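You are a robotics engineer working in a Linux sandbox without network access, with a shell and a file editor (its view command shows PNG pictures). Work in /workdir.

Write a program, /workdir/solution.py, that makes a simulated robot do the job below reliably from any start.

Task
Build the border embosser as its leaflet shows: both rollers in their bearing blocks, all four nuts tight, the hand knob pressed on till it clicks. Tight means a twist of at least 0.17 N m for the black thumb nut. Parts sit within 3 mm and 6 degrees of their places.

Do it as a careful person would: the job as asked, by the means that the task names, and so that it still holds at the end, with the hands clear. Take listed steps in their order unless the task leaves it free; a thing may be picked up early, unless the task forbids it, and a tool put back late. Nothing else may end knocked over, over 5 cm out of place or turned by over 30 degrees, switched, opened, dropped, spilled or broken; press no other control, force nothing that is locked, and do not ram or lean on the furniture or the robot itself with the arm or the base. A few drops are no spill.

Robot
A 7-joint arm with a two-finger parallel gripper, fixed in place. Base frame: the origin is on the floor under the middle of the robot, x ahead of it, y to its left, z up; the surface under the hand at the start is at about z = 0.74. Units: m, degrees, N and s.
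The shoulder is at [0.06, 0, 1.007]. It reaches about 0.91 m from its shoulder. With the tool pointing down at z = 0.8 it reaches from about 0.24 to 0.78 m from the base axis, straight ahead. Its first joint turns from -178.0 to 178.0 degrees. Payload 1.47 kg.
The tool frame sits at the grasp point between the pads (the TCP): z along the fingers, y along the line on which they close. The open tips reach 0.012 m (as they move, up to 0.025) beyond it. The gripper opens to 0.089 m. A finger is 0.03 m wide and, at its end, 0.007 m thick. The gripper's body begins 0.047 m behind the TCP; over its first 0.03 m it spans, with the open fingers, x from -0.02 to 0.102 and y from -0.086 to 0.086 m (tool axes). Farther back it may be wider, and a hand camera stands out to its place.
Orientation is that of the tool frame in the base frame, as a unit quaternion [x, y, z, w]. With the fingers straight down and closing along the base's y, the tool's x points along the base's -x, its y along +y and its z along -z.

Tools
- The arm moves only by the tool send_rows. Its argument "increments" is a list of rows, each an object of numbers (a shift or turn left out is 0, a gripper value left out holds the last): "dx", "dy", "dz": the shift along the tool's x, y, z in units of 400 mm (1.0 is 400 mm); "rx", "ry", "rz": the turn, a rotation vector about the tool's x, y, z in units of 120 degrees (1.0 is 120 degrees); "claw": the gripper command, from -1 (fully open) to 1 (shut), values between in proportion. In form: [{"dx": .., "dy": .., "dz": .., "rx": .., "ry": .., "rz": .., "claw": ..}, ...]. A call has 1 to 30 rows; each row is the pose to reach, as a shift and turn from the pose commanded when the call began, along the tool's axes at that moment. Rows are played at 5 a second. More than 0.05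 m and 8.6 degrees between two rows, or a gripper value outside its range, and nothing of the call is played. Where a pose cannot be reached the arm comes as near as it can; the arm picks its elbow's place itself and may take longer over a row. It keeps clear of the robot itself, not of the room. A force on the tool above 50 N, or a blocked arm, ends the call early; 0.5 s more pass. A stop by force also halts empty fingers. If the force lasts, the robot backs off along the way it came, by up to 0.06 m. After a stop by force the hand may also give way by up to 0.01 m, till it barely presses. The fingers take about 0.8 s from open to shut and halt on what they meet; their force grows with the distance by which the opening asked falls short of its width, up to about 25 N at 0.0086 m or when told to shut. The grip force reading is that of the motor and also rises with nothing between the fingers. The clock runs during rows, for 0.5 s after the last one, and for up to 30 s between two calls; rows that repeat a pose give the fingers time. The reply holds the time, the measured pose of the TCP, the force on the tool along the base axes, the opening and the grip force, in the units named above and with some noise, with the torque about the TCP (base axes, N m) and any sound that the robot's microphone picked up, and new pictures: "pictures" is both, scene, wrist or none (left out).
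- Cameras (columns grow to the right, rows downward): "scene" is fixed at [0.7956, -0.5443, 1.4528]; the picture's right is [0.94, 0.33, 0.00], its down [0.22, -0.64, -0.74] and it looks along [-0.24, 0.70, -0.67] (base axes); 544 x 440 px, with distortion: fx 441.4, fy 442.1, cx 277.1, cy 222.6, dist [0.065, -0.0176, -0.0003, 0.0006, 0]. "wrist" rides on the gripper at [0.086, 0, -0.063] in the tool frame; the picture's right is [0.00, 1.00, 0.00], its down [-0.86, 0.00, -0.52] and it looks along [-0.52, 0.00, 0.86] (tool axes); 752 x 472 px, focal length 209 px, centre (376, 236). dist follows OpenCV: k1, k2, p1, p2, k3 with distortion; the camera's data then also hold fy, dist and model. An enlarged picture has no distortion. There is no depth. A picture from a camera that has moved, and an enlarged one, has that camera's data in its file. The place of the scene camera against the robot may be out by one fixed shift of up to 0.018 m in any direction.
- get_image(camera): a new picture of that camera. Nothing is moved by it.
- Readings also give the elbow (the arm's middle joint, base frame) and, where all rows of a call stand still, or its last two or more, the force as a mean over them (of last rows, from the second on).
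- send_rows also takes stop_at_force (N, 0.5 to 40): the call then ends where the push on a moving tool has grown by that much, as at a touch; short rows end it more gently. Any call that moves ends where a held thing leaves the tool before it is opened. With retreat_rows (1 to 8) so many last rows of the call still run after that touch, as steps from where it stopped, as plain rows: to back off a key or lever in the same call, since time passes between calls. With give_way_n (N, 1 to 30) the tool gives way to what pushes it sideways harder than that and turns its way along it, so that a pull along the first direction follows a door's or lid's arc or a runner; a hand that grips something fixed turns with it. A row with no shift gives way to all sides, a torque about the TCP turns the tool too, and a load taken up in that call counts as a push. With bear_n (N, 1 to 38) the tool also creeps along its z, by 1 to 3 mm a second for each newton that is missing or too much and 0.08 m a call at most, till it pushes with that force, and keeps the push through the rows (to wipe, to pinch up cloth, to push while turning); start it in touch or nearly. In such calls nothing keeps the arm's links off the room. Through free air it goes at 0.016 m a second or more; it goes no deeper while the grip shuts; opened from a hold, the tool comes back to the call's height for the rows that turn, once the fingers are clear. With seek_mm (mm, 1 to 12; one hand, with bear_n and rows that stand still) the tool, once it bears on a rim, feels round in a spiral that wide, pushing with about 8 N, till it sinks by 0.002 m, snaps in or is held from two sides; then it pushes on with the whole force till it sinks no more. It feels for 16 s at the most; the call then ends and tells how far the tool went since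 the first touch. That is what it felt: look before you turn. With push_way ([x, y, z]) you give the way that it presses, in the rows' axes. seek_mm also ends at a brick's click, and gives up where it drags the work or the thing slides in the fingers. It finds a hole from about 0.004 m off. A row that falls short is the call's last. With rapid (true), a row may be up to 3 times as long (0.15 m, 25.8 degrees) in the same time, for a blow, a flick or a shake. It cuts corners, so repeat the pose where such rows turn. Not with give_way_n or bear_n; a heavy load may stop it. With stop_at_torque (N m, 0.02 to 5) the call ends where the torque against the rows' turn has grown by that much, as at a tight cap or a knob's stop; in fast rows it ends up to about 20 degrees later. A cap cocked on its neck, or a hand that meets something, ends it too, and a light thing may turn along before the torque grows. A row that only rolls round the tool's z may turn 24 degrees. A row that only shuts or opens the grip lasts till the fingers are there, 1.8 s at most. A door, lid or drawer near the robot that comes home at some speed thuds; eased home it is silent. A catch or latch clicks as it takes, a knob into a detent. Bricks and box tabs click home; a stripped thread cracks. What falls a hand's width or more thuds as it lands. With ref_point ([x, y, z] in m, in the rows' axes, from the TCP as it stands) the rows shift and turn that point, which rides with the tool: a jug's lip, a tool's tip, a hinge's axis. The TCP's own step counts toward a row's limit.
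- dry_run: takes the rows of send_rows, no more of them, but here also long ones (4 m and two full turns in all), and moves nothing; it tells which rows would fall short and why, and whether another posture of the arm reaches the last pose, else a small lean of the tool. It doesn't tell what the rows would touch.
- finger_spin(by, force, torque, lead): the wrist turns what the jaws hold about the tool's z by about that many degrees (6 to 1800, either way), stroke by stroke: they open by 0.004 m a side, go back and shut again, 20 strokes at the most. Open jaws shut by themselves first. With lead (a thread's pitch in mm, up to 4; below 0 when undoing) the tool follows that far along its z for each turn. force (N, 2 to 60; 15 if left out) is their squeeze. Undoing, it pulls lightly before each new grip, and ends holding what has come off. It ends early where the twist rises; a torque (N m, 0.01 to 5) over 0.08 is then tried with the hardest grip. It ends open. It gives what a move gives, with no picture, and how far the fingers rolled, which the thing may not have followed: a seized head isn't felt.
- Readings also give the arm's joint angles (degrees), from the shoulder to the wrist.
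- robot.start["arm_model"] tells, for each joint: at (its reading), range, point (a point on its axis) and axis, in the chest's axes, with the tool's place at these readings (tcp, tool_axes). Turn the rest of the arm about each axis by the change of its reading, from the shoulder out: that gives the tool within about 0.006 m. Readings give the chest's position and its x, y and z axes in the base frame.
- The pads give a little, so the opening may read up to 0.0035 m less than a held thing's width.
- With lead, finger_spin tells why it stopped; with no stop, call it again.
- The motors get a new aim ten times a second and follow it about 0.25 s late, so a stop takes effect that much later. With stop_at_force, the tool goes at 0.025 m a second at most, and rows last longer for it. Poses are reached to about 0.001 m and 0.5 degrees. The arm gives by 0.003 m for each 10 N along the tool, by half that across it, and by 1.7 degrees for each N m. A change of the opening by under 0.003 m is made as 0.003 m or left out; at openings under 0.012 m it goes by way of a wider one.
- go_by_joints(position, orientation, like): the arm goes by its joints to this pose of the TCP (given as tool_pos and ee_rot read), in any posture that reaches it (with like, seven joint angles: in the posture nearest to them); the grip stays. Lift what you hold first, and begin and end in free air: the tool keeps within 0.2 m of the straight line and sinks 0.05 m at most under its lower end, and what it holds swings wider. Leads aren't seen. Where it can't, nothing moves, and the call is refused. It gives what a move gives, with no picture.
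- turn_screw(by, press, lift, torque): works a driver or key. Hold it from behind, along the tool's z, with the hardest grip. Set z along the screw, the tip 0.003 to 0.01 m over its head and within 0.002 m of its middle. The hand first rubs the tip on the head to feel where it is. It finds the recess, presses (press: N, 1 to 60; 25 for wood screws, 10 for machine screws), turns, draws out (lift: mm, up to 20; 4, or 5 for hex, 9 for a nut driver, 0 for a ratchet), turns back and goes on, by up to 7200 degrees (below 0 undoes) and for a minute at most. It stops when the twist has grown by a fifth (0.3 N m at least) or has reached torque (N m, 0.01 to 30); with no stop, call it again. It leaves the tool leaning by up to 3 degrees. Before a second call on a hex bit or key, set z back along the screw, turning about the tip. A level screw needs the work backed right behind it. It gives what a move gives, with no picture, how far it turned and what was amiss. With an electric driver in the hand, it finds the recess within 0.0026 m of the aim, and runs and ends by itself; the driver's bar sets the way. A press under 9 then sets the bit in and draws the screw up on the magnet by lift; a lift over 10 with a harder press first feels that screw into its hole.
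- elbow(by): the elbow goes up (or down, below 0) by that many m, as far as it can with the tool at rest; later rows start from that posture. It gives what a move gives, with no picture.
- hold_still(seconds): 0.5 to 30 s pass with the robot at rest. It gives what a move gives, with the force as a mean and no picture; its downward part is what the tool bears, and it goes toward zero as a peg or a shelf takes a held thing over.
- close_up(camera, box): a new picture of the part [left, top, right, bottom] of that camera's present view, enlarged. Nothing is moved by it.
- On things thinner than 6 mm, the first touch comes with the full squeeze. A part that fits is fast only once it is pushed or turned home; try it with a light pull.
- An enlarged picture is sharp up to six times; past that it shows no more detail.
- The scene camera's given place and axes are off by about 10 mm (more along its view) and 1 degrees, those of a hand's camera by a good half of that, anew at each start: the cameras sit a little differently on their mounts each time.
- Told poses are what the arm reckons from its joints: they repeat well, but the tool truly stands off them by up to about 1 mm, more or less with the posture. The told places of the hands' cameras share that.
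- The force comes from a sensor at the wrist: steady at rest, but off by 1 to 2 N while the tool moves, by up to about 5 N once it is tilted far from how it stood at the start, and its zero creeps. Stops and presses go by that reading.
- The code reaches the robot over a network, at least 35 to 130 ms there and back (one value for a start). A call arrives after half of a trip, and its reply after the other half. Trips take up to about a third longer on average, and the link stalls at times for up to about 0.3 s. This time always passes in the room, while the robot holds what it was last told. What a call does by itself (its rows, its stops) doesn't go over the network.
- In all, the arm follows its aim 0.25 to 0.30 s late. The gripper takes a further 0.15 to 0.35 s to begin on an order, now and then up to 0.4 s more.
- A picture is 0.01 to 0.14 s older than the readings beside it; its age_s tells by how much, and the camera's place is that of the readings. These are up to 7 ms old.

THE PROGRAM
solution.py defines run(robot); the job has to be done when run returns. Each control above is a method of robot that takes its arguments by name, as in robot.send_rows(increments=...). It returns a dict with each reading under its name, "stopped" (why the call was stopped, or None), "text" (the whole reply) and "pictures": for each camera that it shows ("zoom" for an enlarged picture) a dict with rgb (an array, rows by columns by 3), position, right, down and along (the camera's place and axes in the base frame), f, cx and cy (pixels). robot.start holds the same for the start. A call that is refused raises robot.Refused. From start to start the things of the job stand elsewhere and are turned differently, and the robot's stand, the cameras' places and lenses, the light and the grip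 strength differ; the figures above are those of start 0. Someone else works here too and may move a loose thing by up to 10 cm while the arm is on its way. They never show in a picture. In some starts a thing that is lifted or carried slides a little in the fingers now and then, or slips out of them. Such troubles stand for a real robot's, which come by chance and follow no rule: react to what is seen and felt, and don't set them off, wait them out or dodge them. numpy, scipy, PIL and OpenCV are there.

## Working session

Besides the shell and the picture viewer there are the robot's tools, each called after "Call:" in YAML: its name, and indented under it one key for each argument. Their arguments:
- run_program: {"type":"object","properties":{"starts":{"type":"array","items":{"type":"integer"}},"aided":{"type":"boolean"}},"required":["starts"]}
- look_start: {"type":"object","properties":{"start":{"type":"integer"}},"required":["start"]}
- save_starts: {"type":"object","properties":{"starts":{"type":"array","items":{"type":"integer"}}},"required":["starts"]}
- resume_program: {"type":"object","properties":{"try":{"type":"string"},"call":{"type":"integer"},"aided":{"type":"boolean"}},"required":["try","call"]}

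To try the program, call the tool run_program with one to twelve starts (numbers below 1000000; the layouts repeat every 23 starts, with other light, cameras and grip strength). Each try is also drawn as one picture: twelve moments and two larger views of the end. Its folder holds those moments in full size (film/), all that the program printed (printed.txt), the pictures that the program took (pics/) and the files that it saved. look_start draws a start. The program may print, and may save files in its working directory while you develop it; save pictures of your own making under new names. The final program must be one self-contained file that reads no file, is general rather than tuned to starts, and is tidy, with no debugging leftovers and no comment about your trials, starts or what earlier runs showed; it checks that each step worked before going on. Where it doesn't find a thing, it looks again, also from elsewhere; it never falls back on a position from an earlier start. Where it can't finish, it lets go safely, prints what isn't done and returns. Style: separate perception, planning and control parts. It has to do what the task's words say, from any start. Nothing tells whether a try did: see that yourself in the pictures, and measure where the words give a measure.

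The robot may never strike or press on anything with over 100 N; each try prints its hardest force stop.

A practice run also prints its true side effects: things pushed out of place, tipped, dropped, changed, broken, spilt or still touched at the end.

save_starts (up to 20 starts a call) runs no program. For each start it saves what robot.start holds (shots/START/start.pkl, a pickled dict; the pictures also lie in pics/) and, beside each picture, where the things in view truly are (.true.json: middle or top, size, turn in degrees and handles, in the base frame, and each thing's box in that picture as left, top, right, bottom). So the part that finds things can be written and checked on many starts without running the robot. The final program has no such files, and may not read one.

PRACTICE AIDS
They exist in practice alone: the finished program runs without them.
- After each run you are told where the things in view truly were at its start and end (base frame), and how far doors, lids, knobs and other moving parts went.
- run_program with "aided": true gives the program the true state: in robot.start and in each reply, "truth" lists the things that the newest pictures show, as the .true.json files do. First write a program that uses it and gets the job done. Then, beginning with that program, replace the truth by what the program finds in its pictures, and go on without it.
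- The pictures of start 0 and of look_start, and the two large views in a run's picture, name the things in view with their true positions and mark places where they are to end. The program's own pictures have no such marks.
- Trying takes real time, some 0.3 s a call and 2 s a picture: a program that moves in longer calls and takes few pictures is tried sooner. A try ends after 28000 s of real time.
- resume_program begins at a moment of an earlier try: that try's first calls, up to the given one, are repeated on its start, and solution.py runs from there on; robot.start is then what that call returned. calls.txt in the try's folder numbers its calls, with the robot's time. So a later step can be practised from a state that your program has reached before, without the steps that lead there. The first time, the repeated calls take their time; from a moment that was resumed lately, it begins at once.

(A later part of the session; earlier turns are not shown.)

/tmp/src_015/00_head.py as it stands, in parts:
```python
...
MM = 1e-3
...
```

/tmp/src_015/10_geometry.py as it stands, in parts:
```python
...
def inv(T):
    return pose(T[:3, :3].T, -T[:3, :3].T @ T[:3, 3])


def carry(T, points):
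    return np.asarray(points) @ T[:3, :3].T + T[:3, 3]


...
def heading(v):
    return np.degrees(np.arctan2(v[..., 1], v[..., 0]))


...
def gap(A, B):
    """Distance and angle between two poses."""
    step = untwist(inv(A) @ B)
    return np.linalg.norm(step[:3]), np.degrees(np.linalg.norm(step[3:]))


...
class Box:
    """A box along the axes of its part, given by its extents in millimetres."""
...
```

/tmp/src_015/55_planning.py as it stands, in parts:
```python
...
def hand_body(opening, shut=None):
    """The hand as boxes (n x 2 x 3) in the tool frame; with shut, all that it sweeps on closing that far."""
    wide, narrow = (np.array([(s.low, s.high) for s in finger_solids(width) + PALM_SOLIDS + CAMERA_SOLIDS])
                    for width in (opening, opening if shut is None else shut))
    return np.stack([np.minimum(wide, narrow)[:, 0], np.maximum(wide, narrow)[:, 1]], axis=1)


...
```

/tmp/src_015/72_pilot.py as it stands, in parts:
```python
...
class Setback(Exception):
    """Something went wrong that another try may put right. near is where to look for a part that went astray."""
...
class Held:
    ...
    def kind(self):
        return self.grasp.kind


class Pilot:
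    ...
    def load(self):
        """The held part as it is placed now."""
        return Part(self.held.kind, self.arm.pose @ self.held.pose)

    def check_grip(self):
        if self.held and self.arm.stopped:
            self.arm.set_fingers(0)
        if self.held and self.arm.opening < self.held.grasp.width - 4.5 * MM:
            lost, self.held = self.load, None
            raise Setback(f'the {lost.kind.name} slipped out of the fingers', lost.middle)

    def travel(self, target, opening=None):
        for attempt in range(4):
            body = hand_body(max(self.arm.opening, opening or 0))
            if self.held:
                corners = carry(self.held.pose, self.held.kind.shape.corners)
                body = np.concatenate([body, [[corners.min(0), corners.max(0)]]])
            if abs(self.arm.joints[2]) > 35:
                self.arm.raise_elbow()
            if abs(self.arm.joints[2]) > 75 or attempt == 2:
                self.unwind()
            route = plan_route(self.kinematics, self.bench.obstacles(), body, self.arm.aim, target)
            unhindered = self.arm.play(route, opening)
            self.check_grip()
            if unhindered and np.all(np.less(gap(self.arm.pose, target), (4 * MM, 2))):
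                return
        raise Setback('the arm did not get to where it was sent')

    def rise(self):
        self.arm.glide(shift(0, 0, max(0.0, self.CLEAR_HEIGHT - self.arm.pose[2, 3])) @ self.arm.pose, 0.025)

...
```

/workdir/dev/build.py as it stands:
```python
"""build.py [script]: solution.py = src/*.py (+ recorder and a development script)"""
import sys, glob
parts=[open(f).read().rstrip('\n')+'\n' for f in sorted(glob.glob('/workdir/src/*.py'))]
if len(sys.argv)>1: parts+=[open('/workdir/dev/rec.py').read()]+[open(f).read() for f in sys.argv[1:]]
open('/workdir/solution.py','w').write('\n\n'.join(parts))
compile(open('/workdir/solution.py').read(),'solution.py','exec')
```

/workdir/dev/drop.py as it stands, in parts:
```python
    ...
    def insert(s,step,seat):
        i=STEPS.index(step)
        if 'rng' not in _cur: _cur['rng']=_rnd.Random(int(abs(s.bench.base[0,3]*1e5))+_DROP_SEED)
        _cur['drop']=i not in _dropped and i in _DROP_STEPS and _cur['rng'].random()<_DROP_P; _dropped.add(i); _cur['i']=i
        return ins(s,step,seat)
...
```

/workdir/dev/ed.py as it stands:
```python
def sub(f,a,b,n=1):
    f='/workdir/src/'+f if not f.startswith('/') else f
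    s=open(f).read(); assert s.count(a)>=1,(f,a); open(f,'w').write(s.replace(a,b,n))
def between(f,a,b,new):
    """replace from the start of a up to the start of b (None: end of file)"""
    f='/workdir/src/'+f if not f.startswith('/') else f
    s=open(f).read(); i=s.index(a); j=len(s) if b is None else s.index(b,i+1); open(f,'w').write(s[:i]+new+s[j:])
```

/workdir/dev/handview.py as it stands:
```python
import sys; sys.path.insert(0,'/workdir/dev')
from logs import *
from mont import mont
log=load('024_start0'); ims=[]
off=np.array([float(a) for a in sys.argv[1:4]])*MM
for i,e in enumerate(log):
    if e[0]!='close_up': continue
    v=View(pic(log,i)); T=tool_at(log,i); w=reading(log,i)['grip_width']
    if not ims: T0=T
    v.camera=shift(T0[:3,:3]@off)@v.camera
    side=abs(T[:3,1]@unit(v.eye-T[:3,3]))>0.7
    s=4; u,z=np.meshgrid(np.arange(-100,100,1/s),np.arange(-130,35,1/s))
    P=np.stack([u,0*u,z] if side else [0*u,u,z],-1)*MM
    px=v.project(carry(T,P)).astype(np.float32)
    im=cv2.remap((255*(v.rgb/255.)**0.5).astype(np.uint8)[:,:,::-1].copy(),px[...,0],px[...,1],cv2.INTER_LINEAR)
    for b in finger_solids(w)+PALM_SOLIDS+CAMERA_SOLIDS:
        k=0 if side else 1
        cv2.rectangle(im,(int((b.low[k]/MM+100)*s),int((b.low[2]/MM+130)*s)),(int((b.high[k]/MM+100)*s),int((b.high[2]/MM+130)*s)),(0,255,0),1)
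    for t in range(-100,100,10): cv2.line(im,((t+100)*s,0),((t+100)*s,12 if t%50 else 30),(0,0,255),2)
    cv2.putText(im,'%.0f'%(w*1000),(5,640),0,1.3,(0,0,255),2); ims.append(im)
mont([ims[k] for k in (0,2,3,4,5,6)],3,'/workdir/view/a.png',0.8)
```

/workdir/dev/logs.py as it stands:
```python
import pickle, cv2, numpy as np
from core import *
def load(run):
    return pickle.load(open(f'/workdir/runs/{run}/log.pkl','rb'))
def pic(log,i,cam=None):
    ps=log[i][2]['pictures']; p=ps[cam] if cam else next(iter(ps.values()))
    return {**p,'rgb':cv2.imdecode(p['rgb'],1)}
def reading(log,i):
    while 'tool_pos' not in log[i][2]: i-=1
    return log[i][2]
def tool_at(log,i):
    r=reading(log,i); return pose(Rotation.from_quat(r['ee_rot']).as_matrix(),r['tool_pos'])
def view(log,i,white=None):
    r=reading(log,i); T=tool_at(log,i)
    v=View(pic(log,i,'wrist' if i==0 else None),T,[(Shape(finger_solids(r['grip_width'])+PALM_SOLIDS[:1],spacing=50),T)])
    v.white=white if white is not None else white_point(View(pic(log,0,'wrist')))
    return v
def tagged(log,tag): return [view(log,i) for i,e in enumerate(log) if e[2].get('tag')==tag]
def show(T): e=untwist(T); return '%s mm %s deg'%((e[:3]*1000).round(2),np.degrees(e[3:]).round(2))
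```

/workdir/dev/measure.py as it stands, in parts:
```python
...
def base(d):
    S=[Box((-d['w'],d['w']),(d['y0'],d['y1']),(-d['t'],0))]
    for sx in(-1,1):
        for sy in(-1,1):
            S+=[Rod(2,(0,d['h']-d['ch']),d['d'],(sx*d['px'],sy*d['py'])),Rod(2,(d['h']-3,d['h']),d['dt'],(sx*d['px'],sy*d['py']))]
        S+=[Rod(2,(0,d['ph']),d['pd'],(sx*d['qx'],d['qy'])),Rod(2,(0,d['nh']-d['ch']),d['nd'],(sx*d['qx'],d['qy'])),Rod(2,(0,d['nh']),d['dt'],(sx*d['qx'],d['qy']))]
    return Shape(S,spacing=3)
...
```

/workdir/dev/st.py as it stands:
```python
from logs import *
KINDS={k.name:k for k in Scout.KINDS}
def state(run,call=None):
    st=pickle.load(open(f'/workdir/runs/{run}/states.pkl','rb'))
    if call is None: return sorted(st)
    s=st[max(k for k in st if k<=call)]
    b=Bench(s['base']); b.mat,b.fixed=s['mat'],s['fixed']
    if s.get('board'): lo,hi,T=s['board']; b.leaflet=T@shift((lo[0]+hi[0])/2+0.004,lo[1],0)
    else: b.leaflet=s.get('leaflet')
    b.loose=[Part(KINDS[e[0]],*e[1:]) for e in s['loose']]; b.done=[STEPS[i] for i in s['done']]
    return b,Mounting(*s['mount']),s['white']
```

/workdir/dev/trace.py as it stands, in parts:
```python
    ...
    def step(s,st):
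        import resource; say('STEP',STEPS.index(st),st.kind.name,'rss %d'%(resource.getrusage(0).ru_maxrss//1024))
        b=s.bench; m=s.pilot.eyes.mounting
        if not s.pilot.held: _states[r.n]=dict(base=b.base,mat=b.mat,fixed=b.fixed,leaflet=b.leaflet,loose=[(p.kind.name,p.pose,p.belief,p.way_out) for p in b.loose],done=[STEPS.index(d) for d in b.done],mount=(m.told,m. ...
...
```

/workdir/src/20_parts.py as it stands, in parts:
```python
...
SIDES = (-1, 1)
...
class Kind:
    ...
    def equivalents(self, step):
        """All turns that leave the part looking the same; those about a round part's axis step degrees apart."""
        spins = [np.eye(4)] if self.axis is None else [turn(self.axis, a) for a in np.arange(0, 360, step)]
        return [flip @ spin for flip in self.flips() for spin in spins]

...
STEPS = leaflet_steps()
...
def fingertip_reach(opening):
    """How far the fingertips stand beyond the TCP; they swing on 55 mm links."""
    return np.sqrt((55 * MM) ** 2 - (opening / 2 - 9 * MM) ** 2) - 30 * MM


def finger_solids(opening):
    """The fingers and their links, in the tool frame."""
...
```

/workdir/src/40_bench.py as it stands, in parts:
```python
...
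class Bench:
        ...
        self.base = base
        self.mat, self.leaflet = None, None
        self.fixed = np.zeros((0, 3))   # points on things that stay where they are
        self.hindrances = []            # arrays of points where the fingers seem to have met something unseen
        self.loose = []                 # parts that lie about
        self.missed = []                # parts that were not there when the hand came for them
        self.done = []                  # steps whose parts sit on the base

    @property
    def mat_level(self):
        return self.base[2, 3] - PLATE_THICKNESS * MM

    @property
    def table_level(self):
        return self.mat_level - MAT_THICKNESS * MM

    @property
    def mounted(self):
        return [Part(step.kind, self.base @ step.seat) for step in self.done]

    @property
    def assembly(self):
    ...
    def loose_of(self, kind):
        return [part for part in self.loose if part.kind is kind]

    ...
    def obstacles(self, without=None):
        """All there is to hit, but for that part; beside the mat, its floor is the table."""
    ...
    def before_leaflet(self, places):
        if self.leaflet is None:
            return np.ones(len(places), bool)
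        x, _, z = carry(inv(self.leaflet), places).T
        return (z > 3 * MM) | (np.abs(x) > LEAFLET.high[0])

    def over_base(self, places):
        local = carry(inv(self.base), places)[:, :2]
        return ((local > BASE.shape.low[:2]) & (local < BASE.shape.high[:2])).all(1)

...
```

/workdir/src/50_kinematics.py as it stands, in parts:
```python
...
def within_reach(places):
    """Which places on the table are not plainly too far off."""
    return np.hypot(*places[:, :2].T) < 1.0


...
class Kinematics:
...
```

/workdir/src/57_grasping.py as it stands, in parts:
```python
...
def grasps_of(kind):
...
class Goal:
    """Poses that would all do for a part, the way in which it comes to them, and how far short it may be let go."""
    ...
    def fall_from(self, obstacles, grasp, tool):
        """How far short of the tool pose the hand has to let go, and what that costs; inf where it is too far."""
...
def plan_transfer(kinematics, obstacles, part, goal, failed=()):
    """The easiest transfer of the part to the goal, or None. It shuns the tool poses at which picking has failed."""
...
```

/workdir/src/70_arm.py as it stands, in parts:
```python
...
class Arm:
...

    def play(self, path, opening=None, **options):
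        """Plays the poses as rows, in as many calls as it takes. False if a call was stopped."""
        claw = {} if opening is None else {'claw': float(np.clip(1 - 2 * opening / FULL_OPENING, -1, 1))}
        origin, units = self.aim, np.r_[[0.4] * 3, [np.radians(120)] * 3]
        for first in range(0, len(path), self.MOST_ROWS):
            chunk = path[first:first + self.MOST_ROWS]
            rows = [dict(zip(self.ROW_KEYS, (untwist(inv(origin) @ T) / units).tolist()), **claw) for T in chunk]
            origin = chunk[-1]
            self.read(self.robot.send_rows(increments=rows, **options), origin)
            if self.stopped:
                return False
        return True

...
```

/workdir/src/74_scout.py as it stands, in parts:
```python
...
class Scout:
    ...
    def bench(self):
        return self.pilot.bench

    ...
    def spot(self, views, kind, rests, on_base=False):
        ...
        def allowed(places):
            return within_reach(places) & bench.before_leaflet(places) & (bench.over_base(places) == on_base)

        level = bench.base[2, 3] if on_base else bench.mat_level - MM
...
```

```bash
cd /workdir/dev; python3 - <<'E'
from ed import *
between('20_parts.py','def finger_solids','CAMERA_SOLIDS =','''def finger_solids(opening):
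    """The fingers and their links, in the tool frame."""
    half, tip = opening / 2 / MM, fingertip_reach(opening) / MM
    return [solid for s in SIDES for solid in (
        Box((-15, 15), (s * half, s * (half + 7.5)), (tip - 40, tip)),
        Box((-9, 9), (s * (half + 4), s * (half + 13)), (tip - 40, tip - 8)),
        Box((-15, 15), (s * (half + 3), s * (half + 19)), (tip - 54, tip - 36)),
        Box((-9, 9), (s * 12, s * (half + 36)), (-95, tip - 50)),
        Box((-9, 9), (s * 12, s * min(half + 52, 87)), (-95, tip - 62)))]


PALM_SOLIDS = [Box((-20, 20), (-40, 40), (-77, -47)), Box((-27, 27), (-51, 51), (-77, -50)),
               Box((-40, 40), (-54, 54), (-260, -77)), Box((-62, -20), (-17, 17), (-126, -82))]
''')
E
cd /workdir; python3 dev/build.py; cat dev/core.py; cd dev; python3 handview.py 0 0 0
```

```text
import glob as _g, os as _o
for _f in sorted(_g.glob('/workdir/src/*.py')):
    exec(compile(open(_f).read(), _f, 'exec'), globals())
np.set_printoptions(precision=4,suppress=True,linewidth=200)
def draw(view, bodies, img=None, scale=1, colour=(0,255,0)):
    img = view.rgb[:,:,::-1].copy() if img is None else img
    if scale!=1: img=cv2.resize(img,None,fx=scale,fy=scale,interpolation=cv2.INTER_CUBIC)
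    for shape,T in bodies:
        p,_=shape.contour(carry(inv(T),view.eye)); w=carry(T,p)
        w=w[carry(inv(view.camera),w)[:,2]>0.01]
        for u in view.project(w):
            u=(u+0.5)*scale-0.5
            if np.abs(u).max()<5000: cv2.circle(img,(int(round(u[0]*16)),int(round(u[1]*16))),12,colour,-1,cv2.LINE_AA,4)
    return img
```

View /workdir/view/a.png

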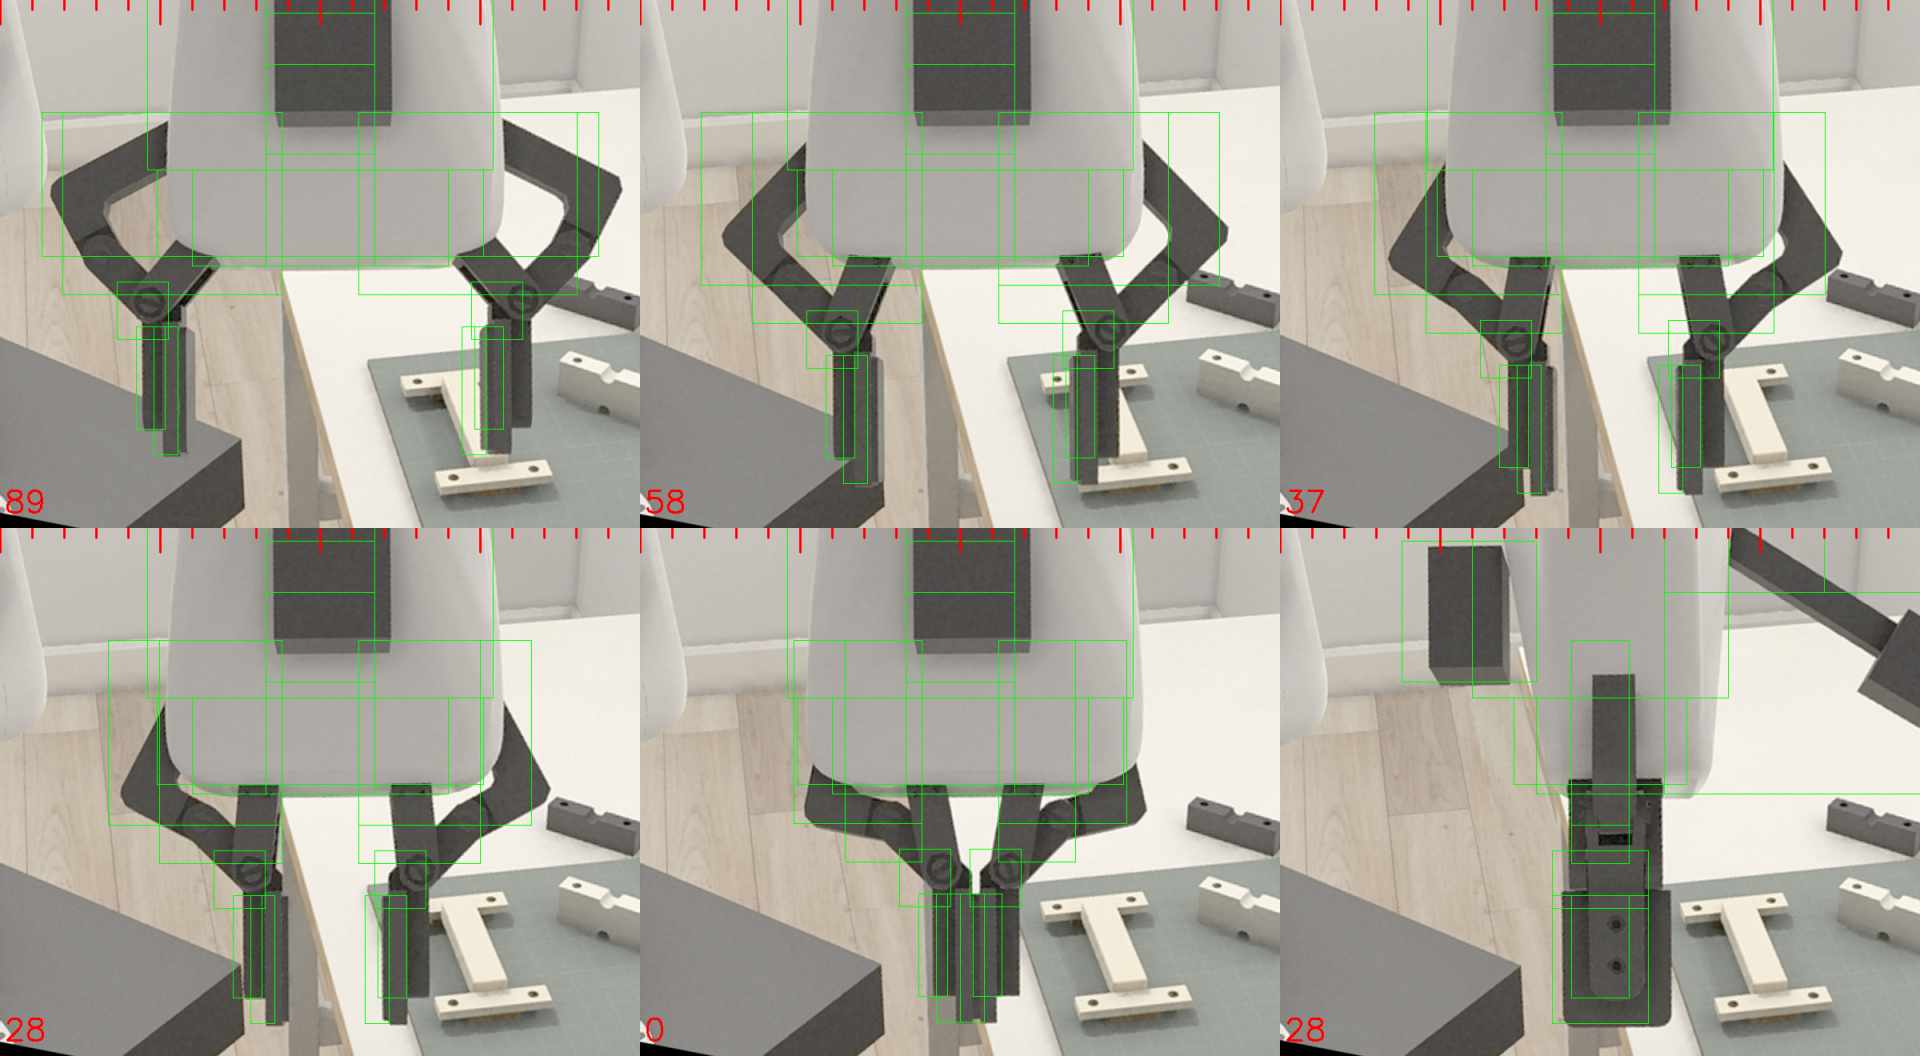

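```bash
cd /workdir/dev; cat > t8.py <<'E'
"""plans for the normal steps on stored states: old hand against new"""
from st import *
import core,sys,time
def old_fs(opening):
    return new_fs(opening)[:4]+new_fs(opening)[5:9]
new_fs,new_palm=core.finger_solids,list(core.PALM_SOLIDS)
def use(old):
    core.finger_solids=old_fs if old else new_fs
    core.PALM_SOLIDS=[new_palm[0]]+new_palm[2:] if old else new_palm
    hand_body.cache_clear(); grasps_of.cache_clear()
res={}
for old in (1,0):
    use(old)
    for r in sys.argv[1:]:
        st=pickle.load(open(f'/workdir/runs/{r}/states.pkl','rb')); K=Kinematics(next(v['start'] for v in st.values() if v['start']))
        seen=set()
        for c in sorted(st):
            b,m,w=state(r,c); i=len(b.done)
            if i in seen: continue
            seen.add(i); step=STEPS[i]; B=b.base
            goal=Goal([B@step.seat@E for E in step.kind.equivalents(15)],B[:3,:3]@step.way,step.fall,B[:3,:3]@step.lead_in)
            ts=[t for p in b.loose_of(step.kind) if (t:=plan_transfer(K,b.obstacles(p),p,goal))]
            t=min(ts,key=lambda t:t.cost) if ts else None
            fall=t and goal.fall_from(b.obstacles(),t.grasp,t.end@t.grasp.tool)[0]
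            res.setdefault((r,i),[]).append((t.cost,fall*1000) if t else (999,0))
for (r,i),(a,b) in res.items():
    if abs(a[0]-b[0])>1 : print(r,i,STEPS[i].kind.name,np.round(a),np.round(b))
print(len(res))
E
(time python3 t8.py 022_start23 022_start24 022_start25 022_start26 > /tmp/a.txt 2>&1 &  python3 t8.py 022_start27 022_start28 022_start29 022_start30 > /tmp/b.txt 2>&1; wait); cat /tmp/a.txt /tmp/b.txt
```

```text
76
76
real	0m45.375s
user	0m44.874s
sys	0m0.143s
```

```bash
cd /workdir; grep -h "stop:" runs/0{17,18,22,23}*/trace.txt | sed 's/^.*stop://; s/|.*//' | sed 's/[0-9.]\+/N/g' | sort | uniq -c | sort -rn; grep -n -B12 -A6 "above" runs/023_start6/trace.txt | cut -c1-220 | head -90
```

```text
    204  stopped in row N: the force on the tool changed by as much as was asked; the commanded pose now lies on the ro 
    189  the twist at the wrist rose to the torque asked for 
     42  stopped in row N: the force on the tool changed by as much as was asked; the commanded pose now lies on the r 
     28  None 
     16  stopped in row N: it sank and bears again, or is held from two sides; the commanded pose is now the measured o 
     14  stopped in row N: the held thing left the tool; the commanded pose is now the measured one 
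      3  stopped in row N: the force on the tool passed its limit at N N (the readings are from after the stop); the c 
      1  stopped in row N: the force on the tool passed its limit at N N (the readings are from after the stop); the  
      1  it turns too hard, or the strokes slip, at about N N m 
```

```bash
cd /workdir; for i in 1 2 3 4 5 6; do echo == $i; cat runs/023_start$i/printed.txt | cut -c1-200; done
```

```text
== 1
DROP step 2 call 81 [ 73.  12. 128.]
Setback: the rubber roller slipped out of the fingers.
Setback: the rubber roller is not where it was.
Setback: the rubber roller is not where it was.
Setback: the rubber roller is not where it was.
Not finished, because the rubber roller is not where it was. Still to be mounted: rubber roller, feed plate, white bearing block, white bearing block, gold roller, blue bearing block, blue bearing blo
== 2
DROP step 10 call 239 [110. -24. 120.]
Setback: the spacer slipped out of the fingers.
DROP step 11 call 277 [-46.  23. 126.]
Setback: the spacer slipped out of the fingers.
Setback: the spacer could not be taken as it lay.
Setback: the spacer could not be taken as it lay.
Setback: the spacer could not be taken as it lay.
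Not finished, because the spacer could not be taken as it lay. Still to be mounted: spacer, spacer, bridge, thumb nut, thumb nut, thumb nut, thumb nut, hand knob.
== 3
DROP step 4 call 118 [-62.   0. 131.]
Setback: the white bearing block slipped out of the fingers.
Setback: the white bearing block would not go in.
DROP step 8 call 296 [ 36.  64. 124.]
Setback: the blue bearing block slipped out of the fingers.
Setback: the blue bearing block is not on its seat.
Setback: the thumb nut did not get tight.
The embosser is built: four nuts are tight and the knob has clicked.
== 4
DROP step 4 call 118 [-128.  -24.  133.]
Setback: the white bearing block slipped out of the fingers.
DROP step 6 call 178 [ 76.  -6. 128.]
Setback: the gold roller slipped out of the fingers.
DROP step 8 call 239 [ 42.  -3. 127.]
Setback: the blue bearing block slipped out of the fingers.
Setback: no single grasp takes the blue bearing block to its seat.
Setback: the bridge slipped out of the fingers.
Setback: the fingers met something beside the bridge.
DROP step 14 call 436 [-50. -29. 130.]
Setback: the thumb nut slipped out of the fingers.
DROP step 15 call 493 [ 76.  -3. 128.]
Setback: the thumb nut slipped out of the fingers.
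DROP step 16 call 555 [-33.  22. 122.]
Setback: the thumb nut slipped out of the fingers.
Setback: the fingers met something beside the thumb nut.
Setback: the fingers met something beside the thumb nut.
Setback: the thumb nut could not be taken as it lay.
Not finished, because the thumb nut could not be taken as it lay. Still to be mounted: thumb nut, thumb nut, hand knob.
== 5
DROP step 5 call 141 [ -3. -14. 127.]
Setback: the white bearing block slipped out of the fingers.
Setback: the white bearing block could not be taken as it lay.
Setback: the white bearing block could not be taken as it lay.
DROP step 8 call 239 [ 18. -29. 129.]
Setback: the blue bearing block slipped out of the fingers.
Setback: no blue bearing block is to be seen.
Setback: no blue bearing block is to be seen.
Setback: no blue bearing block is to be seen.
Not finished, because no blue bearing block is to be seen. Still to be mounted: blue bearing block, spacer, spacer, spacer, spacer, bridge, thumb nut, thumb nut, thumb nut, thumb nut, hand knob.
== 6
DROP step 2 call 77 [ 29.   5. 128.]
Setback: the rubber roller slipped out of the fingers.
DROP step 3 call 115 [-31. -71. 124.]
Setback: the feed plate slipped out of the fingers.
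DROP step 7 call 219 [-122.   17.  129.]
Setback: the blue bearing block slipped out of the fingers.
Setback: the arm did not get to where it was sent.
Setback: the arm did not get to where it was sent.
Setback: the blue bearing block is not where it was.
DROP step 11 call 341 [-32.  19. 124.]
Setback: the spacer slipped out of the fingers.
Setback: the spacer could not be taken as it lay.
DROP step 16 call 509 [ -2. -18. 122.]
Setback: the thumb nut slipped out of the fingers.
Setback: the thumb nut could not be taken as it lay.
Setback: the thumb nut is not where it was.
Setback: the thumb nut could not be taken as it lay.
Setback: the thumb nut could not be taken as it lay.
Setback: the thumb nut is not where it was.
Not finished, because the thumb nut is not where it was. Still to be mounted: thumb nut, hand knob.
```

```bash
cd /workdir; grep -n -B14 -A8 "passed its limit" runs/023_start6/trace.txt | cut -c1-220 | head -70; python3 - <<'E'
import sys; sys.path.insert(0,'dev')
from logs import *
log=load('023_start6')
for i in range(236,262):
    e=log[i]; r=e[2]
    if 'tool_pos' in r: print(i,e[0],len(e[1].get('increments',[])),np.array(r['tool_pos']),r['ft_force'],str(r.get('stopped'))[:200])
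    else: print(i,e[0])
E
```

```text
97- 220    387       stop: None | heard thud F [ 0.4  -0.14  0.01] w 0.0245
98- 222    390 !! travel Setback the blue bearing block slipped out of the fingers
99- 222    390 STEP 7 blue bearing block rss 264
100- 226    393       base [ 0.6 -0.2 -0.5] [-0.2  0.   0. ] 0.82 z 759.4
101- 226    393    seat None
102- 230    398    stock: turned blue bearing block 0.72 -> 0.81 2
103- 230    398    stock: turned blue bearing block 0.78 -> 0.90 2
104- 230    398    stock: turned blue bearing block 0.72 -> 0.81 2
105- 230    398    stock: turned blue bearing block 0.78 -> 0.91 2
106- 230    398    stock: turned blue bearing block 0.63 -> 0.73 2
107- 230    398    stock: turned blue bearing block 0.78 -> 0.90 2
108- 230    398    stock [('blue ', 0.91, [-195.0, -74.0, -6.0], 0), ('blue ', 0.81, [-122.0, 17.0, -6.0], 0)]
109- 230    398    take [-122.   17.   -6.] cost 8 lean 0/0 roll -4/-2 [ 0.  0. 29.]
110- 232    407    go_round (unwind) [ 47.9  30.9   2.3 100.1  -3.4  47.9  -0.7]
111: 237    417       stop: stopped in row 6: the force on the tool passed its limit at 50 N (the readings are from after the stop); the c | heard None F [0.2 0.2 0.3] w 0.0285
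112- 237    417 !! travel Setback the arm did not get to where it was sent
113- 237    417 STEP 7 blue bearing block rss 264
114- 241    421       base [-0.1  0.5  0.2] [0.4 0.  0.1] 0.80 z 759.5
115- 241    421    seat None
116- 241    421    take [-195.  -74.   -6.] cost 9 lean 0/0 roll 13/-2 [ 0.  0. 29.]
117- 243    425    look_again ('0.91', '[-0.1 -0.4  0.9] [ 0.  -0.  -0.2]')
118- 247    432    held w 16.0 [ 0.2  0.1 -0.5]
119- 250    434       base [-0.2 -0.5 -0.2] [-0.2 -0.2 -0.1] 0.83 z 759.3
120- 250    434    in hand [ 0.5 -0.4  0.8] [-0.5  0.1 -0. ] [ 0.6 -0.2  0.8] 0.89
121- 257    444    inserted [-0.3 -0.1 11.4] [-0.2 -0.1  0. ] [ 0.4 -0.1 -0.1] [ 41.3  24.9   1.9 102.9  -0.2  52.2  -1.8]
122- 262    448       base [-0.5 -0.1  0.5] [0.1 0.3 0. ] 0.82 z 759.9
123- 262    448    seat ('0.85', '[0.3 0.5 0.4] [ 0.3 -0.7 -0.5]')
124- 262    448 STEP 8 blue bearing block rss 264
125- 262    448    take [-121.   17.   -7.] cost 9 lean 0/0 roll -4/-14 [ 0.  0. 29.]
126: 263    451       stop: stopped in row 8: the force on the tool passed its limit at 50 N (the readings are from after the stop); the c | heard None F [ 0.4 -0.4  1. ] w 0.0285
127- 264    453    go_round (unwind) [45.4 31.4  5.  99.  -4.4 49.3 -0.4]
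128: 268    461       stop: stopped in row 12: the force on the tool passed its limit at 50 N (the readings are from after the stop); the  | heard None F [0.3 0.5 0.7] w 0.0285
129: 269    463       stop: stopped in row 6: the force on the tool passed its limit at 50 N (the readings are from after the stop); the c | heard None F [ 0.4 -0.1  0.8] w 0.0285
130- 269    463 !! travel Setback the arm did not get to where it was sent
131- 269    463 STEP 8 blue bearing block rss 264
132- 269    463    take [-121.   17.   -7.] cost 14 lean 0/0 roll -3/-13 [  0. -14.  29.]
133- 271    465    look_again None
134- 271    465 !! take Setback the blue bearing block is not where it was
135- 271    465 STEP 8 blue bearing block rss 264
136- 275    470    stock: turned blue bearing block 0.73 -> 0.89 2
137- 275    470    stock: turned blue bearing block 0.79 -> 0.89 2
236 send_rows 12 [0.4425 0.4457 0.822 ] [-1.8, 0.0, 9.4] None
237 send_rows 6 [0.4392 0.4411 0.8241] [0.2, 0.2, 0.3] stopped in row 6: the force on the tool passed its limit at 50 N (the readings are from after the stop); the commanded pose is now the measured one
238 send_rows 10 [0.3626 0.3554 0.9352] [0.4, -0.1, -0.3] None
239 send_rows 2 [0.3626 0.3554 0.9353] [0.3, 0.0, -0.2] None
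240 close_up
241 close_up
242 send_rows 8 [0.3242 0.4311 0.8156] [0.5, -0.1, 0.0] None
243 close_up
244 send_rows 2 [0.3245 0.4316 0.8159] [0.3, -0.2, -0.1] None
245 send_rows 8 [0.3246 0.4316 0.7763] [0.4, -0.3, 0.0] None
246 send_rows 3 [0.3246 0.4317 0.7764] [0.3, -0.1, 0.1] None
247 send_rows 5 [0.3244 0.4314 0.7917] [0.2, 0.1, -0.5] None
248 send_rows 10 [0.4723 0.3881 0.9008] [0.4, -0.2, -0.1] None
249 close_up
250 close_up
251 send_rows 2 [0.4723 0.3882 0.9007] [0.4, 0.1, -0.3] None
252 send_rows 2 [0.4714 0.3873 0.8967] [0.7, -0.1, -0.4] None
253 send_rows 2 [0.4715 0.3874 0.8968] [0.4, -0.2, -0.2] None
254 send_rows 2 [0.4726 0.3875 0.8959] [0.4, 0.1, -0.3] None
255 send_rows 2 [0.4714 0.3876 0.8959] [0.6, -0.1, -0.4] None
256 send_rows 6 [0.4716 0.3877 0.8887] [0.8, -0.1, -0.5] None
257 send_rows 6 [0.4721 0.387  0.8555] [0.4, -0.1, -0.1] None
258 send_rows 3 [0.4719 0.387  0.8562] [0.4, -0.1, 0.0] None
259 send_rows 3 [0.472  0.3868 0.8765] [0.6, -0.4, 0.0] None
260 send_rows 4 [0.4722 0.3869 0.9237] [0.6, 0.2, -0.2] None
261 close_up
```

```bash
cd /workdir; python3 - <<'E'
import sys,glob,os; sys.path.insert(0,'dev')
from logs import *
# distribution of force at the end of free moves
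F=[]
for d in sorted(glob.glob('runs/022_*')):
    log=load(os.path.basename(d))
    for i,e in enumerate(log):
        if e[0]=='send_rows' and len(e[1]['increments'])>6 and 'stop_at_force' not in e[1] and 'bear_n' not in e[1]:
            F.append((np.linalg.norm(e[2].get('mean force',e[2]['ft_force'])),np.linalg.norm(e[2]['ft_force']),d,i))
F.sort(reverse=True); print(len(F)); print(F[:8]); print(np.percentile([f[0] for f in F],[50,90,99]))
E
```

```text
512
[(np.float64(3.0789608636681307), np.float64(3.0789608636681307), 'runs/022_start23', 455), (np.float64(2.755902755904134), np.float64(2.5670995305986875), 'runs/022_start23', 496), (np.float64(2.662705391138869), np.float64(2.662705391138869), 'runs/022_start23', 505), (np.float64(2.6381811916545836), np.float64(2.6381811916545836), 'runs/022_start23', 461), (np.float64(2.6259855292822922), np.float64(2.6286878856189833), 'runs/022_start23', 502), (np.float64(2.5729360660537215), np.float64(2.5729360660537215), 'runs/022_start28', 181), (np.float64(2.536493642806936), np.float64(2.4124676163629637), 'runs/022_start23', 499), (np.float64(2.3274664336999575), np.float64(2.302172886644268), 'runs/022_start23', 475)]
[0.5477 1.4272 2.5689]
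```

```bash
cd /workdir; grep -n "stock \[\|take\|STEP" runs/023_start1/trace.txt | tail -22 | cut -c1-250;  grep -n "stock \[\|take\|STEP" runs/023_start6/trace.txt | tail -26 | cut -c1-250; cd dev; python3 - <<'E'
from st import *
for r in ['023_start%d'%i for i in range(1,7)]+['022_start%d'%i for i in range(23,31)]:
    c=state(r); b,m,w=state(r,c[0])
    mat=carry(inv(b.base),np.c_[b.mat,np.zeros(4)])[:,:2]*1000
    print(r,b.base[:2,3].round(3),round(heading(b.base[:3,0])),mat.min(0).round(),mat.max(0).round(),(carry(inv(b.base),np.zeros(3))[:2]*1000).round())
E
```

```text
42: 102    210    stock [('rubbe', 0.56, [91.0, -18.0, -5.0], 4), ('rubbe', 0.2, [255.0, 241.0, 2.0], 5), ('rubbe', 0.13, [226.0, 161.0, 5.0], 0), ('rubbe', 0.04, [-213.0, 290.0, -2.0], 2), ('rubbe', 0.49, [16.0, 33.0, 7.0], 9)]
43: 102    210    take [ 91. -18.  -5.] cost 59 lean 6/10 roll 54/69 [-18.   0.  21.]
45: 106    230 !! take Setback the rubber roller is not where it was
46: 106    230 STEP 2 rubber roller rss 274
49: 115    242    stock [('rubbe', 0.44, [88.0, 2.0, 4.0], 9), ('rubbe', 0.08, [258.0, -40.0, 1.0], 0), ('rubbe', 0.32, [-63.0, -31.0, 13.0], 0), ('rubbe', 0.24, [43.0, -4.0, 18.0], 3)]
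50: 119    250    stock [('rubbe', 0.43, [88.0, 5.0, 4.0], 0), ('rubbe', 0.25, [-40.0, -165.0, -3.0], 0), ('rubbe', 0.06, [203.0, -23.0, -0.0], 0), ('rubbe', 0.4, [-55.0, -32.0, 15.0], 6), ('rubbe', 0.19, [72.0, 30.0, 20.0], 2)]
51: 123    258    stock [('rubbe', 0.43, [90.0, -3.0, 3.0], 3), ('rubbe', 0.09, [232.0, -86.0, -2.0], 0), ('rubbe', 0.45, [87.0, -2.0, 19.0], 15)]
52: 127    265    stock [('rubbe', 0.48, [91.0, -19.0, 1.0], 6), ('rubbe', 0.19, [248.0, 222.0, 6.0], 0), ('rubbe', 0.36, [0.0, 32.0, 3.0], 6), ('rubbe', 0.21, [70.0, 22.0, 6.0], 4)]
53: 131    275    stock [('rubbe', 0.44, [118.0, -289.0, -4.0], 2), ('rubbe', 0.41, [-1.0, -289.0, -4.0], 0), ('rubbe', 0.13, [-0.0, -168.0, -4.0], 2), ('rubbe', 0.17, [-67.0, -18.0, 19.0], 6)]
54: 135    284    stock [('rubbe', 0.1, [227.0, 155.0, -4.0], 7), ('rubbe', 0.07, [299.0, 276.0, 8.0], 5), ('rubbe', 0.04, [285.0, 217.0, 8.0], 4)]
55: 140    292    stock [('rubbe', 0.48, [94.0, 17.0, -5.0], 3), ('rubbe', 0.26, [175.0, -283.0, 3.0], 0)]
56: 144    300    stock [('rubbe', 0.01, [-13.0, 60.0, 5.0], 0), ('rubbe', 0.29, [-2.0, -37.0, 24.0], 2)]
57: 148    307    stock [('rubbe', 0.59, [-2.0, 35.0, 9.0], 9)]
58: 148    307    take [-2. 35.  9.] cost 27 lean 14/10 roll 70/69 [-17.   0.  19.]
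60: 150    323 !! take Setback the rubber roller is not where it was
61: 150    323 STEP 2 rubber roller rss 274
64: 159    334    stock [('rubbe', 0.49, [89.0, 3.0, -5.0], 10), ('rubbe', 0.07, [211.0, -21.0, -1.0], 0), ('rubbe', 0.41, [35.0, -65.0, 6.0], 7), ('rubbe', 0.38, [-69.0, -27.0, 9.0], 26)]
65: 163    342    stock [('rubbe', 0.44, [89.0, 4.0, 6.0], 0), ('rubbe', 0.29, [-38.0, -163.0, 3.0], 12), ('rubbe', 0.07, [209.0, -23.0, -0.0], 2), ('rubbe', 0.38, [-54.0, -30.0, 20.0], 3)]
66: 167    350    stock [('rubbe', 0.45, [94.0, -22.0, -6.0], 0), ('rubbe', 0.15, [241.0, 205.0, 3.0], 2), ('rubbe', 0.12, [226.0, 161.0, 5.0], 0), ('rubbe', 0.45, [67.0, -18.0, 26.0], 16)]
67: 171    359    stock [('rubbe', 0.52, [-198.0, -306.0, -9.0], 6), ('rubbe', 0.43, [118.0, -290.0, -7.0], 0), ('rubbe', 0.26, [-55.0, 10.0, 15.0], 3)]
68: 171    359    take [-198. -306.   -9.] cost 17 lean 16/10 roll -44/71 [ 3.  0. 16.]
70: 173    367 !! take Setback the rubber roller is not where it was
211: 428    737    take [ 303. -229.   -7.] cost 1 lean 0/0 roll -2/13 [ 0.  0. 28.]
230: 465    952 STEP 15 thumb nut rss 281
231: 465    952    take [176. -73.  -5.] cost 0 lean 0/0 roll 4/2 [ 0.  0. 28.]
249: 502   1156 STEP 16 thumb nut rss 281
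250: 502   1156    take [ 237. -215.   -5.] cost 1 lean 0/0 roll 4/-17 [ 0.  0. 28.]
254: 512   1176 STEP 16 thumb nut rss 281
257: 520   1184    stock [('thumb', 0.15, [81.0, -5.0, 9.0], 90), ('thumb', 0.0, [139.0, 75.0, -0.0], 72), ('thumb', 0.0, [157.0, 81.0, -13.0], 64), ('thumb', 0.0, [-136.0, -13.0, -9.0], 49), ('thumb', 0.0, [-118.0, -6.0, -9.0], 49)]
259: 520   1184 !! carry_out Setback the thumb nut could not be taken as it lay
260: 520   1184 STEP 16 thumb nut rss 303
263: 528   1219    stock [('thumb', 0.11, [79.0, -15.0, 3.0], 66), ('thumb', 0.1, [156.0, 121.0, -4.0], 49), ('thumb', 0.04, [-92.0, 26.0, -1.0], 90), ('thumb', 0.0, [169.0, 95.0, -5.0], 90), ('thumb', 0.0, [-118.0, 37.0, -8.0], 49)]
264: 532   1232    stock [('thumb', 0.14, [80.0, -2.0, 5.0], 90), ('thumb', 0.0, [149.0, 74.0, 1.0], 41), ('thumb', 0.0, [158.0, 84.0, -12.0], 49), ('thumb', 0.0, [126.0, 66.0, -2.0], 56), ('thumb', 0.0, [-135.0, -7.0, -9.0], 33)]
265: 536   1246    stock [('thumb', 0.69, [-160.0, -334.0, -1.0], 90), ('thumb', 0.4, [33.0, -387.0, 0.0], 90), ('thumb', 0.33, [-1.0, -310.0, -7.0], 90), ('thumb', 0.26, [-57.0, -282.0, 3.0], 90), ('thumb', 0.22, [8.0, -327.0, -0.0], 74)]
266: 536   1246    take [ 397. -222.  -10.] cost 1 lean 0/0 roll 7/-17 [ 0.  0. 28.]
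285: 574   1486 STEP 17 thumb nut rss 306
286: 574   1486    take [-159. -334.   -0.] cost 47 lean 40/50 roll -25/-15 [-13.   0.  22.]
288: 577   1492 !! take Setback the thumb nut is not where it was
289: 577   1492 STEP 17 thumb nut rss 306
291: 581   1500    stock [('thumb', 0.61, [42.0, -529.0, -13.0], 90), ('thumb', 0.47, [-338.0, -528.0, -37.0], 90), ('thumb', 0.24, [-336.0, -525.0, -17.0], 90), ('thumb', 0.23, [-354.0, -306.0, 5.0], 90), ('thumb', 0.22, [-246.0, -413.0, -6.0], 90)]
293: 581   1500 !! carry_out Setback the thumb nut could not be taken as it lay
294: 581   1500 STEP 17 thumb nut rss 306
297: 593   1540    stock [('thumb', 0.75, [174.0, -350.0, -20.0], 49), ('thumb', 0.66, [181.0, -364.0, 14.0], 49), ('thumb', 0.3, [-30.0, -429.0, 9.0], 90), ('thumb', 0.24, [31.0, -464.0, 3.0], 90)]
299: 593   1540 !! carry_out Setback the thumb nut could not be taken as it lay
300: 593   1540 STEP 17 thumb nut rss 306
301: 597   1549    stock [('thumb', 0.58, [-9.0, -400.0, 1.0], 49), ('thumb', 0.42, [77.0, -498.0, 2.0], 130)]
302: 597   1549    take [  -9. -400.    1.] cost 57 lean 21/70 roll 13/89 [-13.   0.  25.]
304: 599   1571 !! take Setback the thumb nut is not where it was
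023_start1 [0.55  0.238] -45 [-389. -245.] [417.  86.] [-219. -556.]
023_start2 [0.55  0.239] -45 [-418. -257.] [413. 115.] [-218. -558.]
023_start3 [0.549 0.309] -45 [-396. -248.] [394. 110.] [-168. -607.]
023_start4 [0.514 0.344] -45 [-399. -241.] [394.  87.] [-120. -605.]
023_start5 [0.481 0.309] -45 [-388. -240.] [400.  82.] [-121. -559.]
023_start6 [0.514 0.345] -45 [-411. -245.] [399.  86.] [-119. -606.]
022_start23 [0.62 0.24] -45 [-385. -242.] [392.  85.] [-267. -607.]
022_start24 [0.55  0.239] -45 [-386. -238.] [395.  81.] [-220. -558.]
022_start25 [0.55  0.239] -45 [-418. -262.] [413. 120.] [-219. -558.]
022_start26 [0.55 0.31] -45 [-398. -250.] [398. 109.] [-169. -609.]
022_start27 [0.515 0.346] -45 [-402. -252.] [404.  83.] [-119. -610.]
022_start28 [0.48 0.31] -45 [-390. -239.] [403.  84.] [-119. -560.]
022_start29 [0.515 0.346] -45 [-412. -248.] [394.  85.] [-121. -609.]
022_start30 [0.585 0.275] -45 [-399. -251.] [393.  90.] [-219. -609.]
```

View /workdir/start0/pics/000_scene.png

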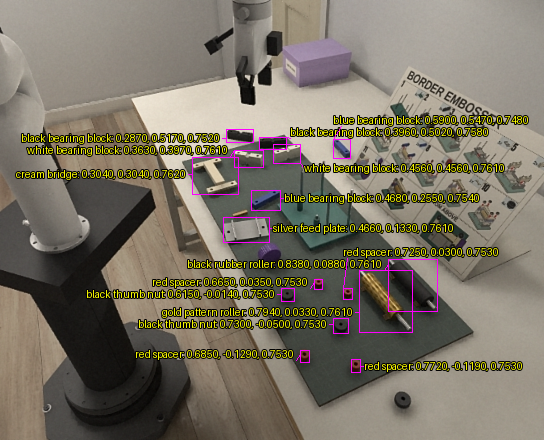

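```bash
cd /workdir/dev; python3 - <<'E'
from ed import *
sub('70_arm.py','''    def play(self, path''','''    @property
    def blocked(self):
        """Whether the last move has run into something."""
        return np.linalg.norm(self.force) > 7 or any(word in str(self.stopped) for word in ('its limit', 'blocked'))

    def play(self, path''')
sub('72_pilot.py','''            unhindered = self.arm.play(route, opening)
            self.check_grip()
            if unhindered and np.all(np.less(gap(self.arm.pose, target), (4 * MM, 2))):
''','''            unhindered, blocked = self.arm.play(route, opening), self.arm.blocked
            self.check_grip()
            if blocked:
                self.rise()
                raise Setback('the hand met something on its way')
            if unhindered and np.all(np.less(gap(self.arm.pose, target), (4 * MM, 2))):
''')
sub('40_bench.py','''    def over_base(self''','''    def behind_front_edge(self, places):
        """Which places are not so far before the mat that the table has ended."""
        if self.mat is None:
            return np.ones(len(places), bool)
        back = self.base[:2, 1]
        return places[:, :2] @ back > (self.mat @ back).min() - 0.05

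    def over_base(self''')
sub('74_scout.py','''            return within_reach(places) & bench.before_leaflet(places) & (bench.over_base(places) == on_base)
''','''            on_table = within_reach(places) & bench.before_leaflet(places) & bench.behind_front_edge(places)
            return on_table & (bench.over_base(places) == on_base)
''')
E
cd /workdir; grep -n -B8 -A12 "too hard" runs/023_start3/trace.txt | cut -c1-230; python3 - <<'E'
import sys; sys.path.insert(0,'dev')
from logs import *
log=load('023_start3')
for i,e in enumerate(log):
    if e[0]=='finger_spin' and 'too hard' in str(e[2].get('stopped')): print(i,e[1],e[2]['text'])
for i,e in enumerate(log):
    if e[0]=='finger_spin' and 'rose' in str(e[2].get('stopped')): print(i,e[1],e[2]['text']); break
E
```

```text
248- 551   1285    inserted [0.5 0.2 6.5] [-0.2 -0.1 -0.1] [-0.64 -0.08  0.71] [ 22.4  27.   20.   96.2 -10.6  58.4 -18.9]
249- 556   1289       base [-0.   0.1 -0.3] [ 0.2 -0.   0.1] 0.76 z 758.5
250- 556   1289    seat ('0.84', '[-0.3  0.5  5.8] [-0.2  0.1 -0. ]')
251- 559   1322    spin (360, 0.24, np.float64(0.3)) 360.0 4 [25.4 26.3 16.1 96.4 -7.6 57.8  5.1] [0.04, -0.07, 0.03]
252- 561   1352    spin (360, 0.24, np.float64(0.3)) 360.0 4 [25.6 26.5 15.9 96.2 -7.7 58.   5. ] [0.07, -0.07, 0.02]
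253- 563   1383    spin (360, 0.24, np.float64(0.3)) 360.0 4 [25.5 26.2 16.  96.7 -7.7 57.5  4.4] [0.01, -0.05, 0.03]
254- 565   1414    spin (360, 0.24, np.float64(0.3)) 360.0 4 [25.5 26.6 16.  96.2 -7.4 58.   4.8] [0.07, -0.08, 0.03]
255- 567   1443    spin (360, 0.24, np.float64(0.3)) 360.0 4 [26.  26.7 15.6 96.1 -8.2 58.1  5.7] [0.11, -0.03, 0.03]
256: 569   1480       stop: it turns too hard, or the strokes slip, at about 0.23 N m | heard None F [-0.57 -0.26  0.24] w 0.0357
257- 569   1480    spin (360, 0.24, np.float64(0.24505475949186525)) 340.0 5 [24.4 26.7 17.3 96.3 -8.6 58.  -3.7] [0.04, -0.06, 0.03]
258- 570   1481 !! carry_out Setback the thumb nut did not get tight
259- 570   1481 STEP 16 thumb nut rss 268
260- 574   1484       base [ 0.3  0.1 -0.3] [-0.3  0.1  0.1] 0.73 z 758.1
261- 574   1484    seat ('0.85', '[-0.4  0.7  0.1] [-0.2 -0.5  0. ]')
262- 577   1501       stop: the twist at the wrist rose to the torque asked for | heard None F [-0.22 -0.33  0.24] w 0.0363
263- 577   1501    spin (360, 0.24, np.float64(0.04176574759520574)) 10.0 2 [25.6 26.9 16.2 95.7 -8.4 58.7 21.4] [0.06, 0.01, 0.01]
264- 580   1502       base [-0.5 -0.2  0.4] [ 0.3 -0.2 -0.1] 0.70 z 758.5
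265- 580   1502    seat ('0.81', '[-0.3  0.6  0.1] [-0.5  0.2 -0. ]')
266- 580   1502 STEP 17 thumb nut rss 268
267- 580   1502    take [ 439. -189.  -11.] cost 12 lean 8/0 roll 58/-39 [ 0.  0. 28.]
268- 582   1508    look_again ('0.86', '[0.5 0.6 1.3] [ 7.6 -0.2  0. ]')
569 {'by': 360, 'force': 15, 'torque': 0.24, 'lead': np.float64(0.24505475949186525)} time_s: 1479.7
tool_pos: [0.5128, 0.368, 0.8854]
ee_rot: [0.913, 0.408, 0.002, -0.005]
ft_force: [-0.5, -0.2, 0.3]
mean force: [-0.57, -0.26, 0.24]
moment: [0.04, -0.06, 0.03]
grip_width: 0.0357
grip_force: 0.0
joint angles: [24.4, 26.7, 17.3, 96.3, -8.6, 58.0, -3.7]
elbow: [0.2141, 0.087, 1.2459]
chest position: [-0.0, 0.0001, 1.0069]
chest axes: [[1.0, 0.0, 0.0], [0.0, 1.0, 0.0], [0.0, 0.0, 1.0]]
fingers rolled: 340.0
strokes: 5
stopped: it turns too hard, or the strokes slip, at about 0.23 N m
493 {'by': 360, 'force': 15, 'torque': 0.24, 'lead': np.float64(0.3)} time_s: 1027.2
tool_pos: [0.4759, 0.3252, 0.8848]
ee_rot: [0.972, 0.235, 0.001, 0.003]
ft_force: [-0.4, -0.5, 0.1]
mean force: [-0.45, -0.45, 0.11]
moment: [0.08, -0.06, 0.01]
grip_width: 0.0353
grip_force: 0.1
joint angles: [24.1, 16.6, 15.2, 110.6, -5.9, 53.6, 15.0]
elbow: [0.175, 0.0672, 1.2732]
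chest position: [-0.0, 0.0001, 1.0069]
chest axes: [[1.0, 0.0, 0.0], [0.0, 1.0, 0.0], [0.0, 0.0, 1.0]]
fingers rolled: 1.0
strokes: 2
stopped: the twist at the wrist rose to the torque asked for
```

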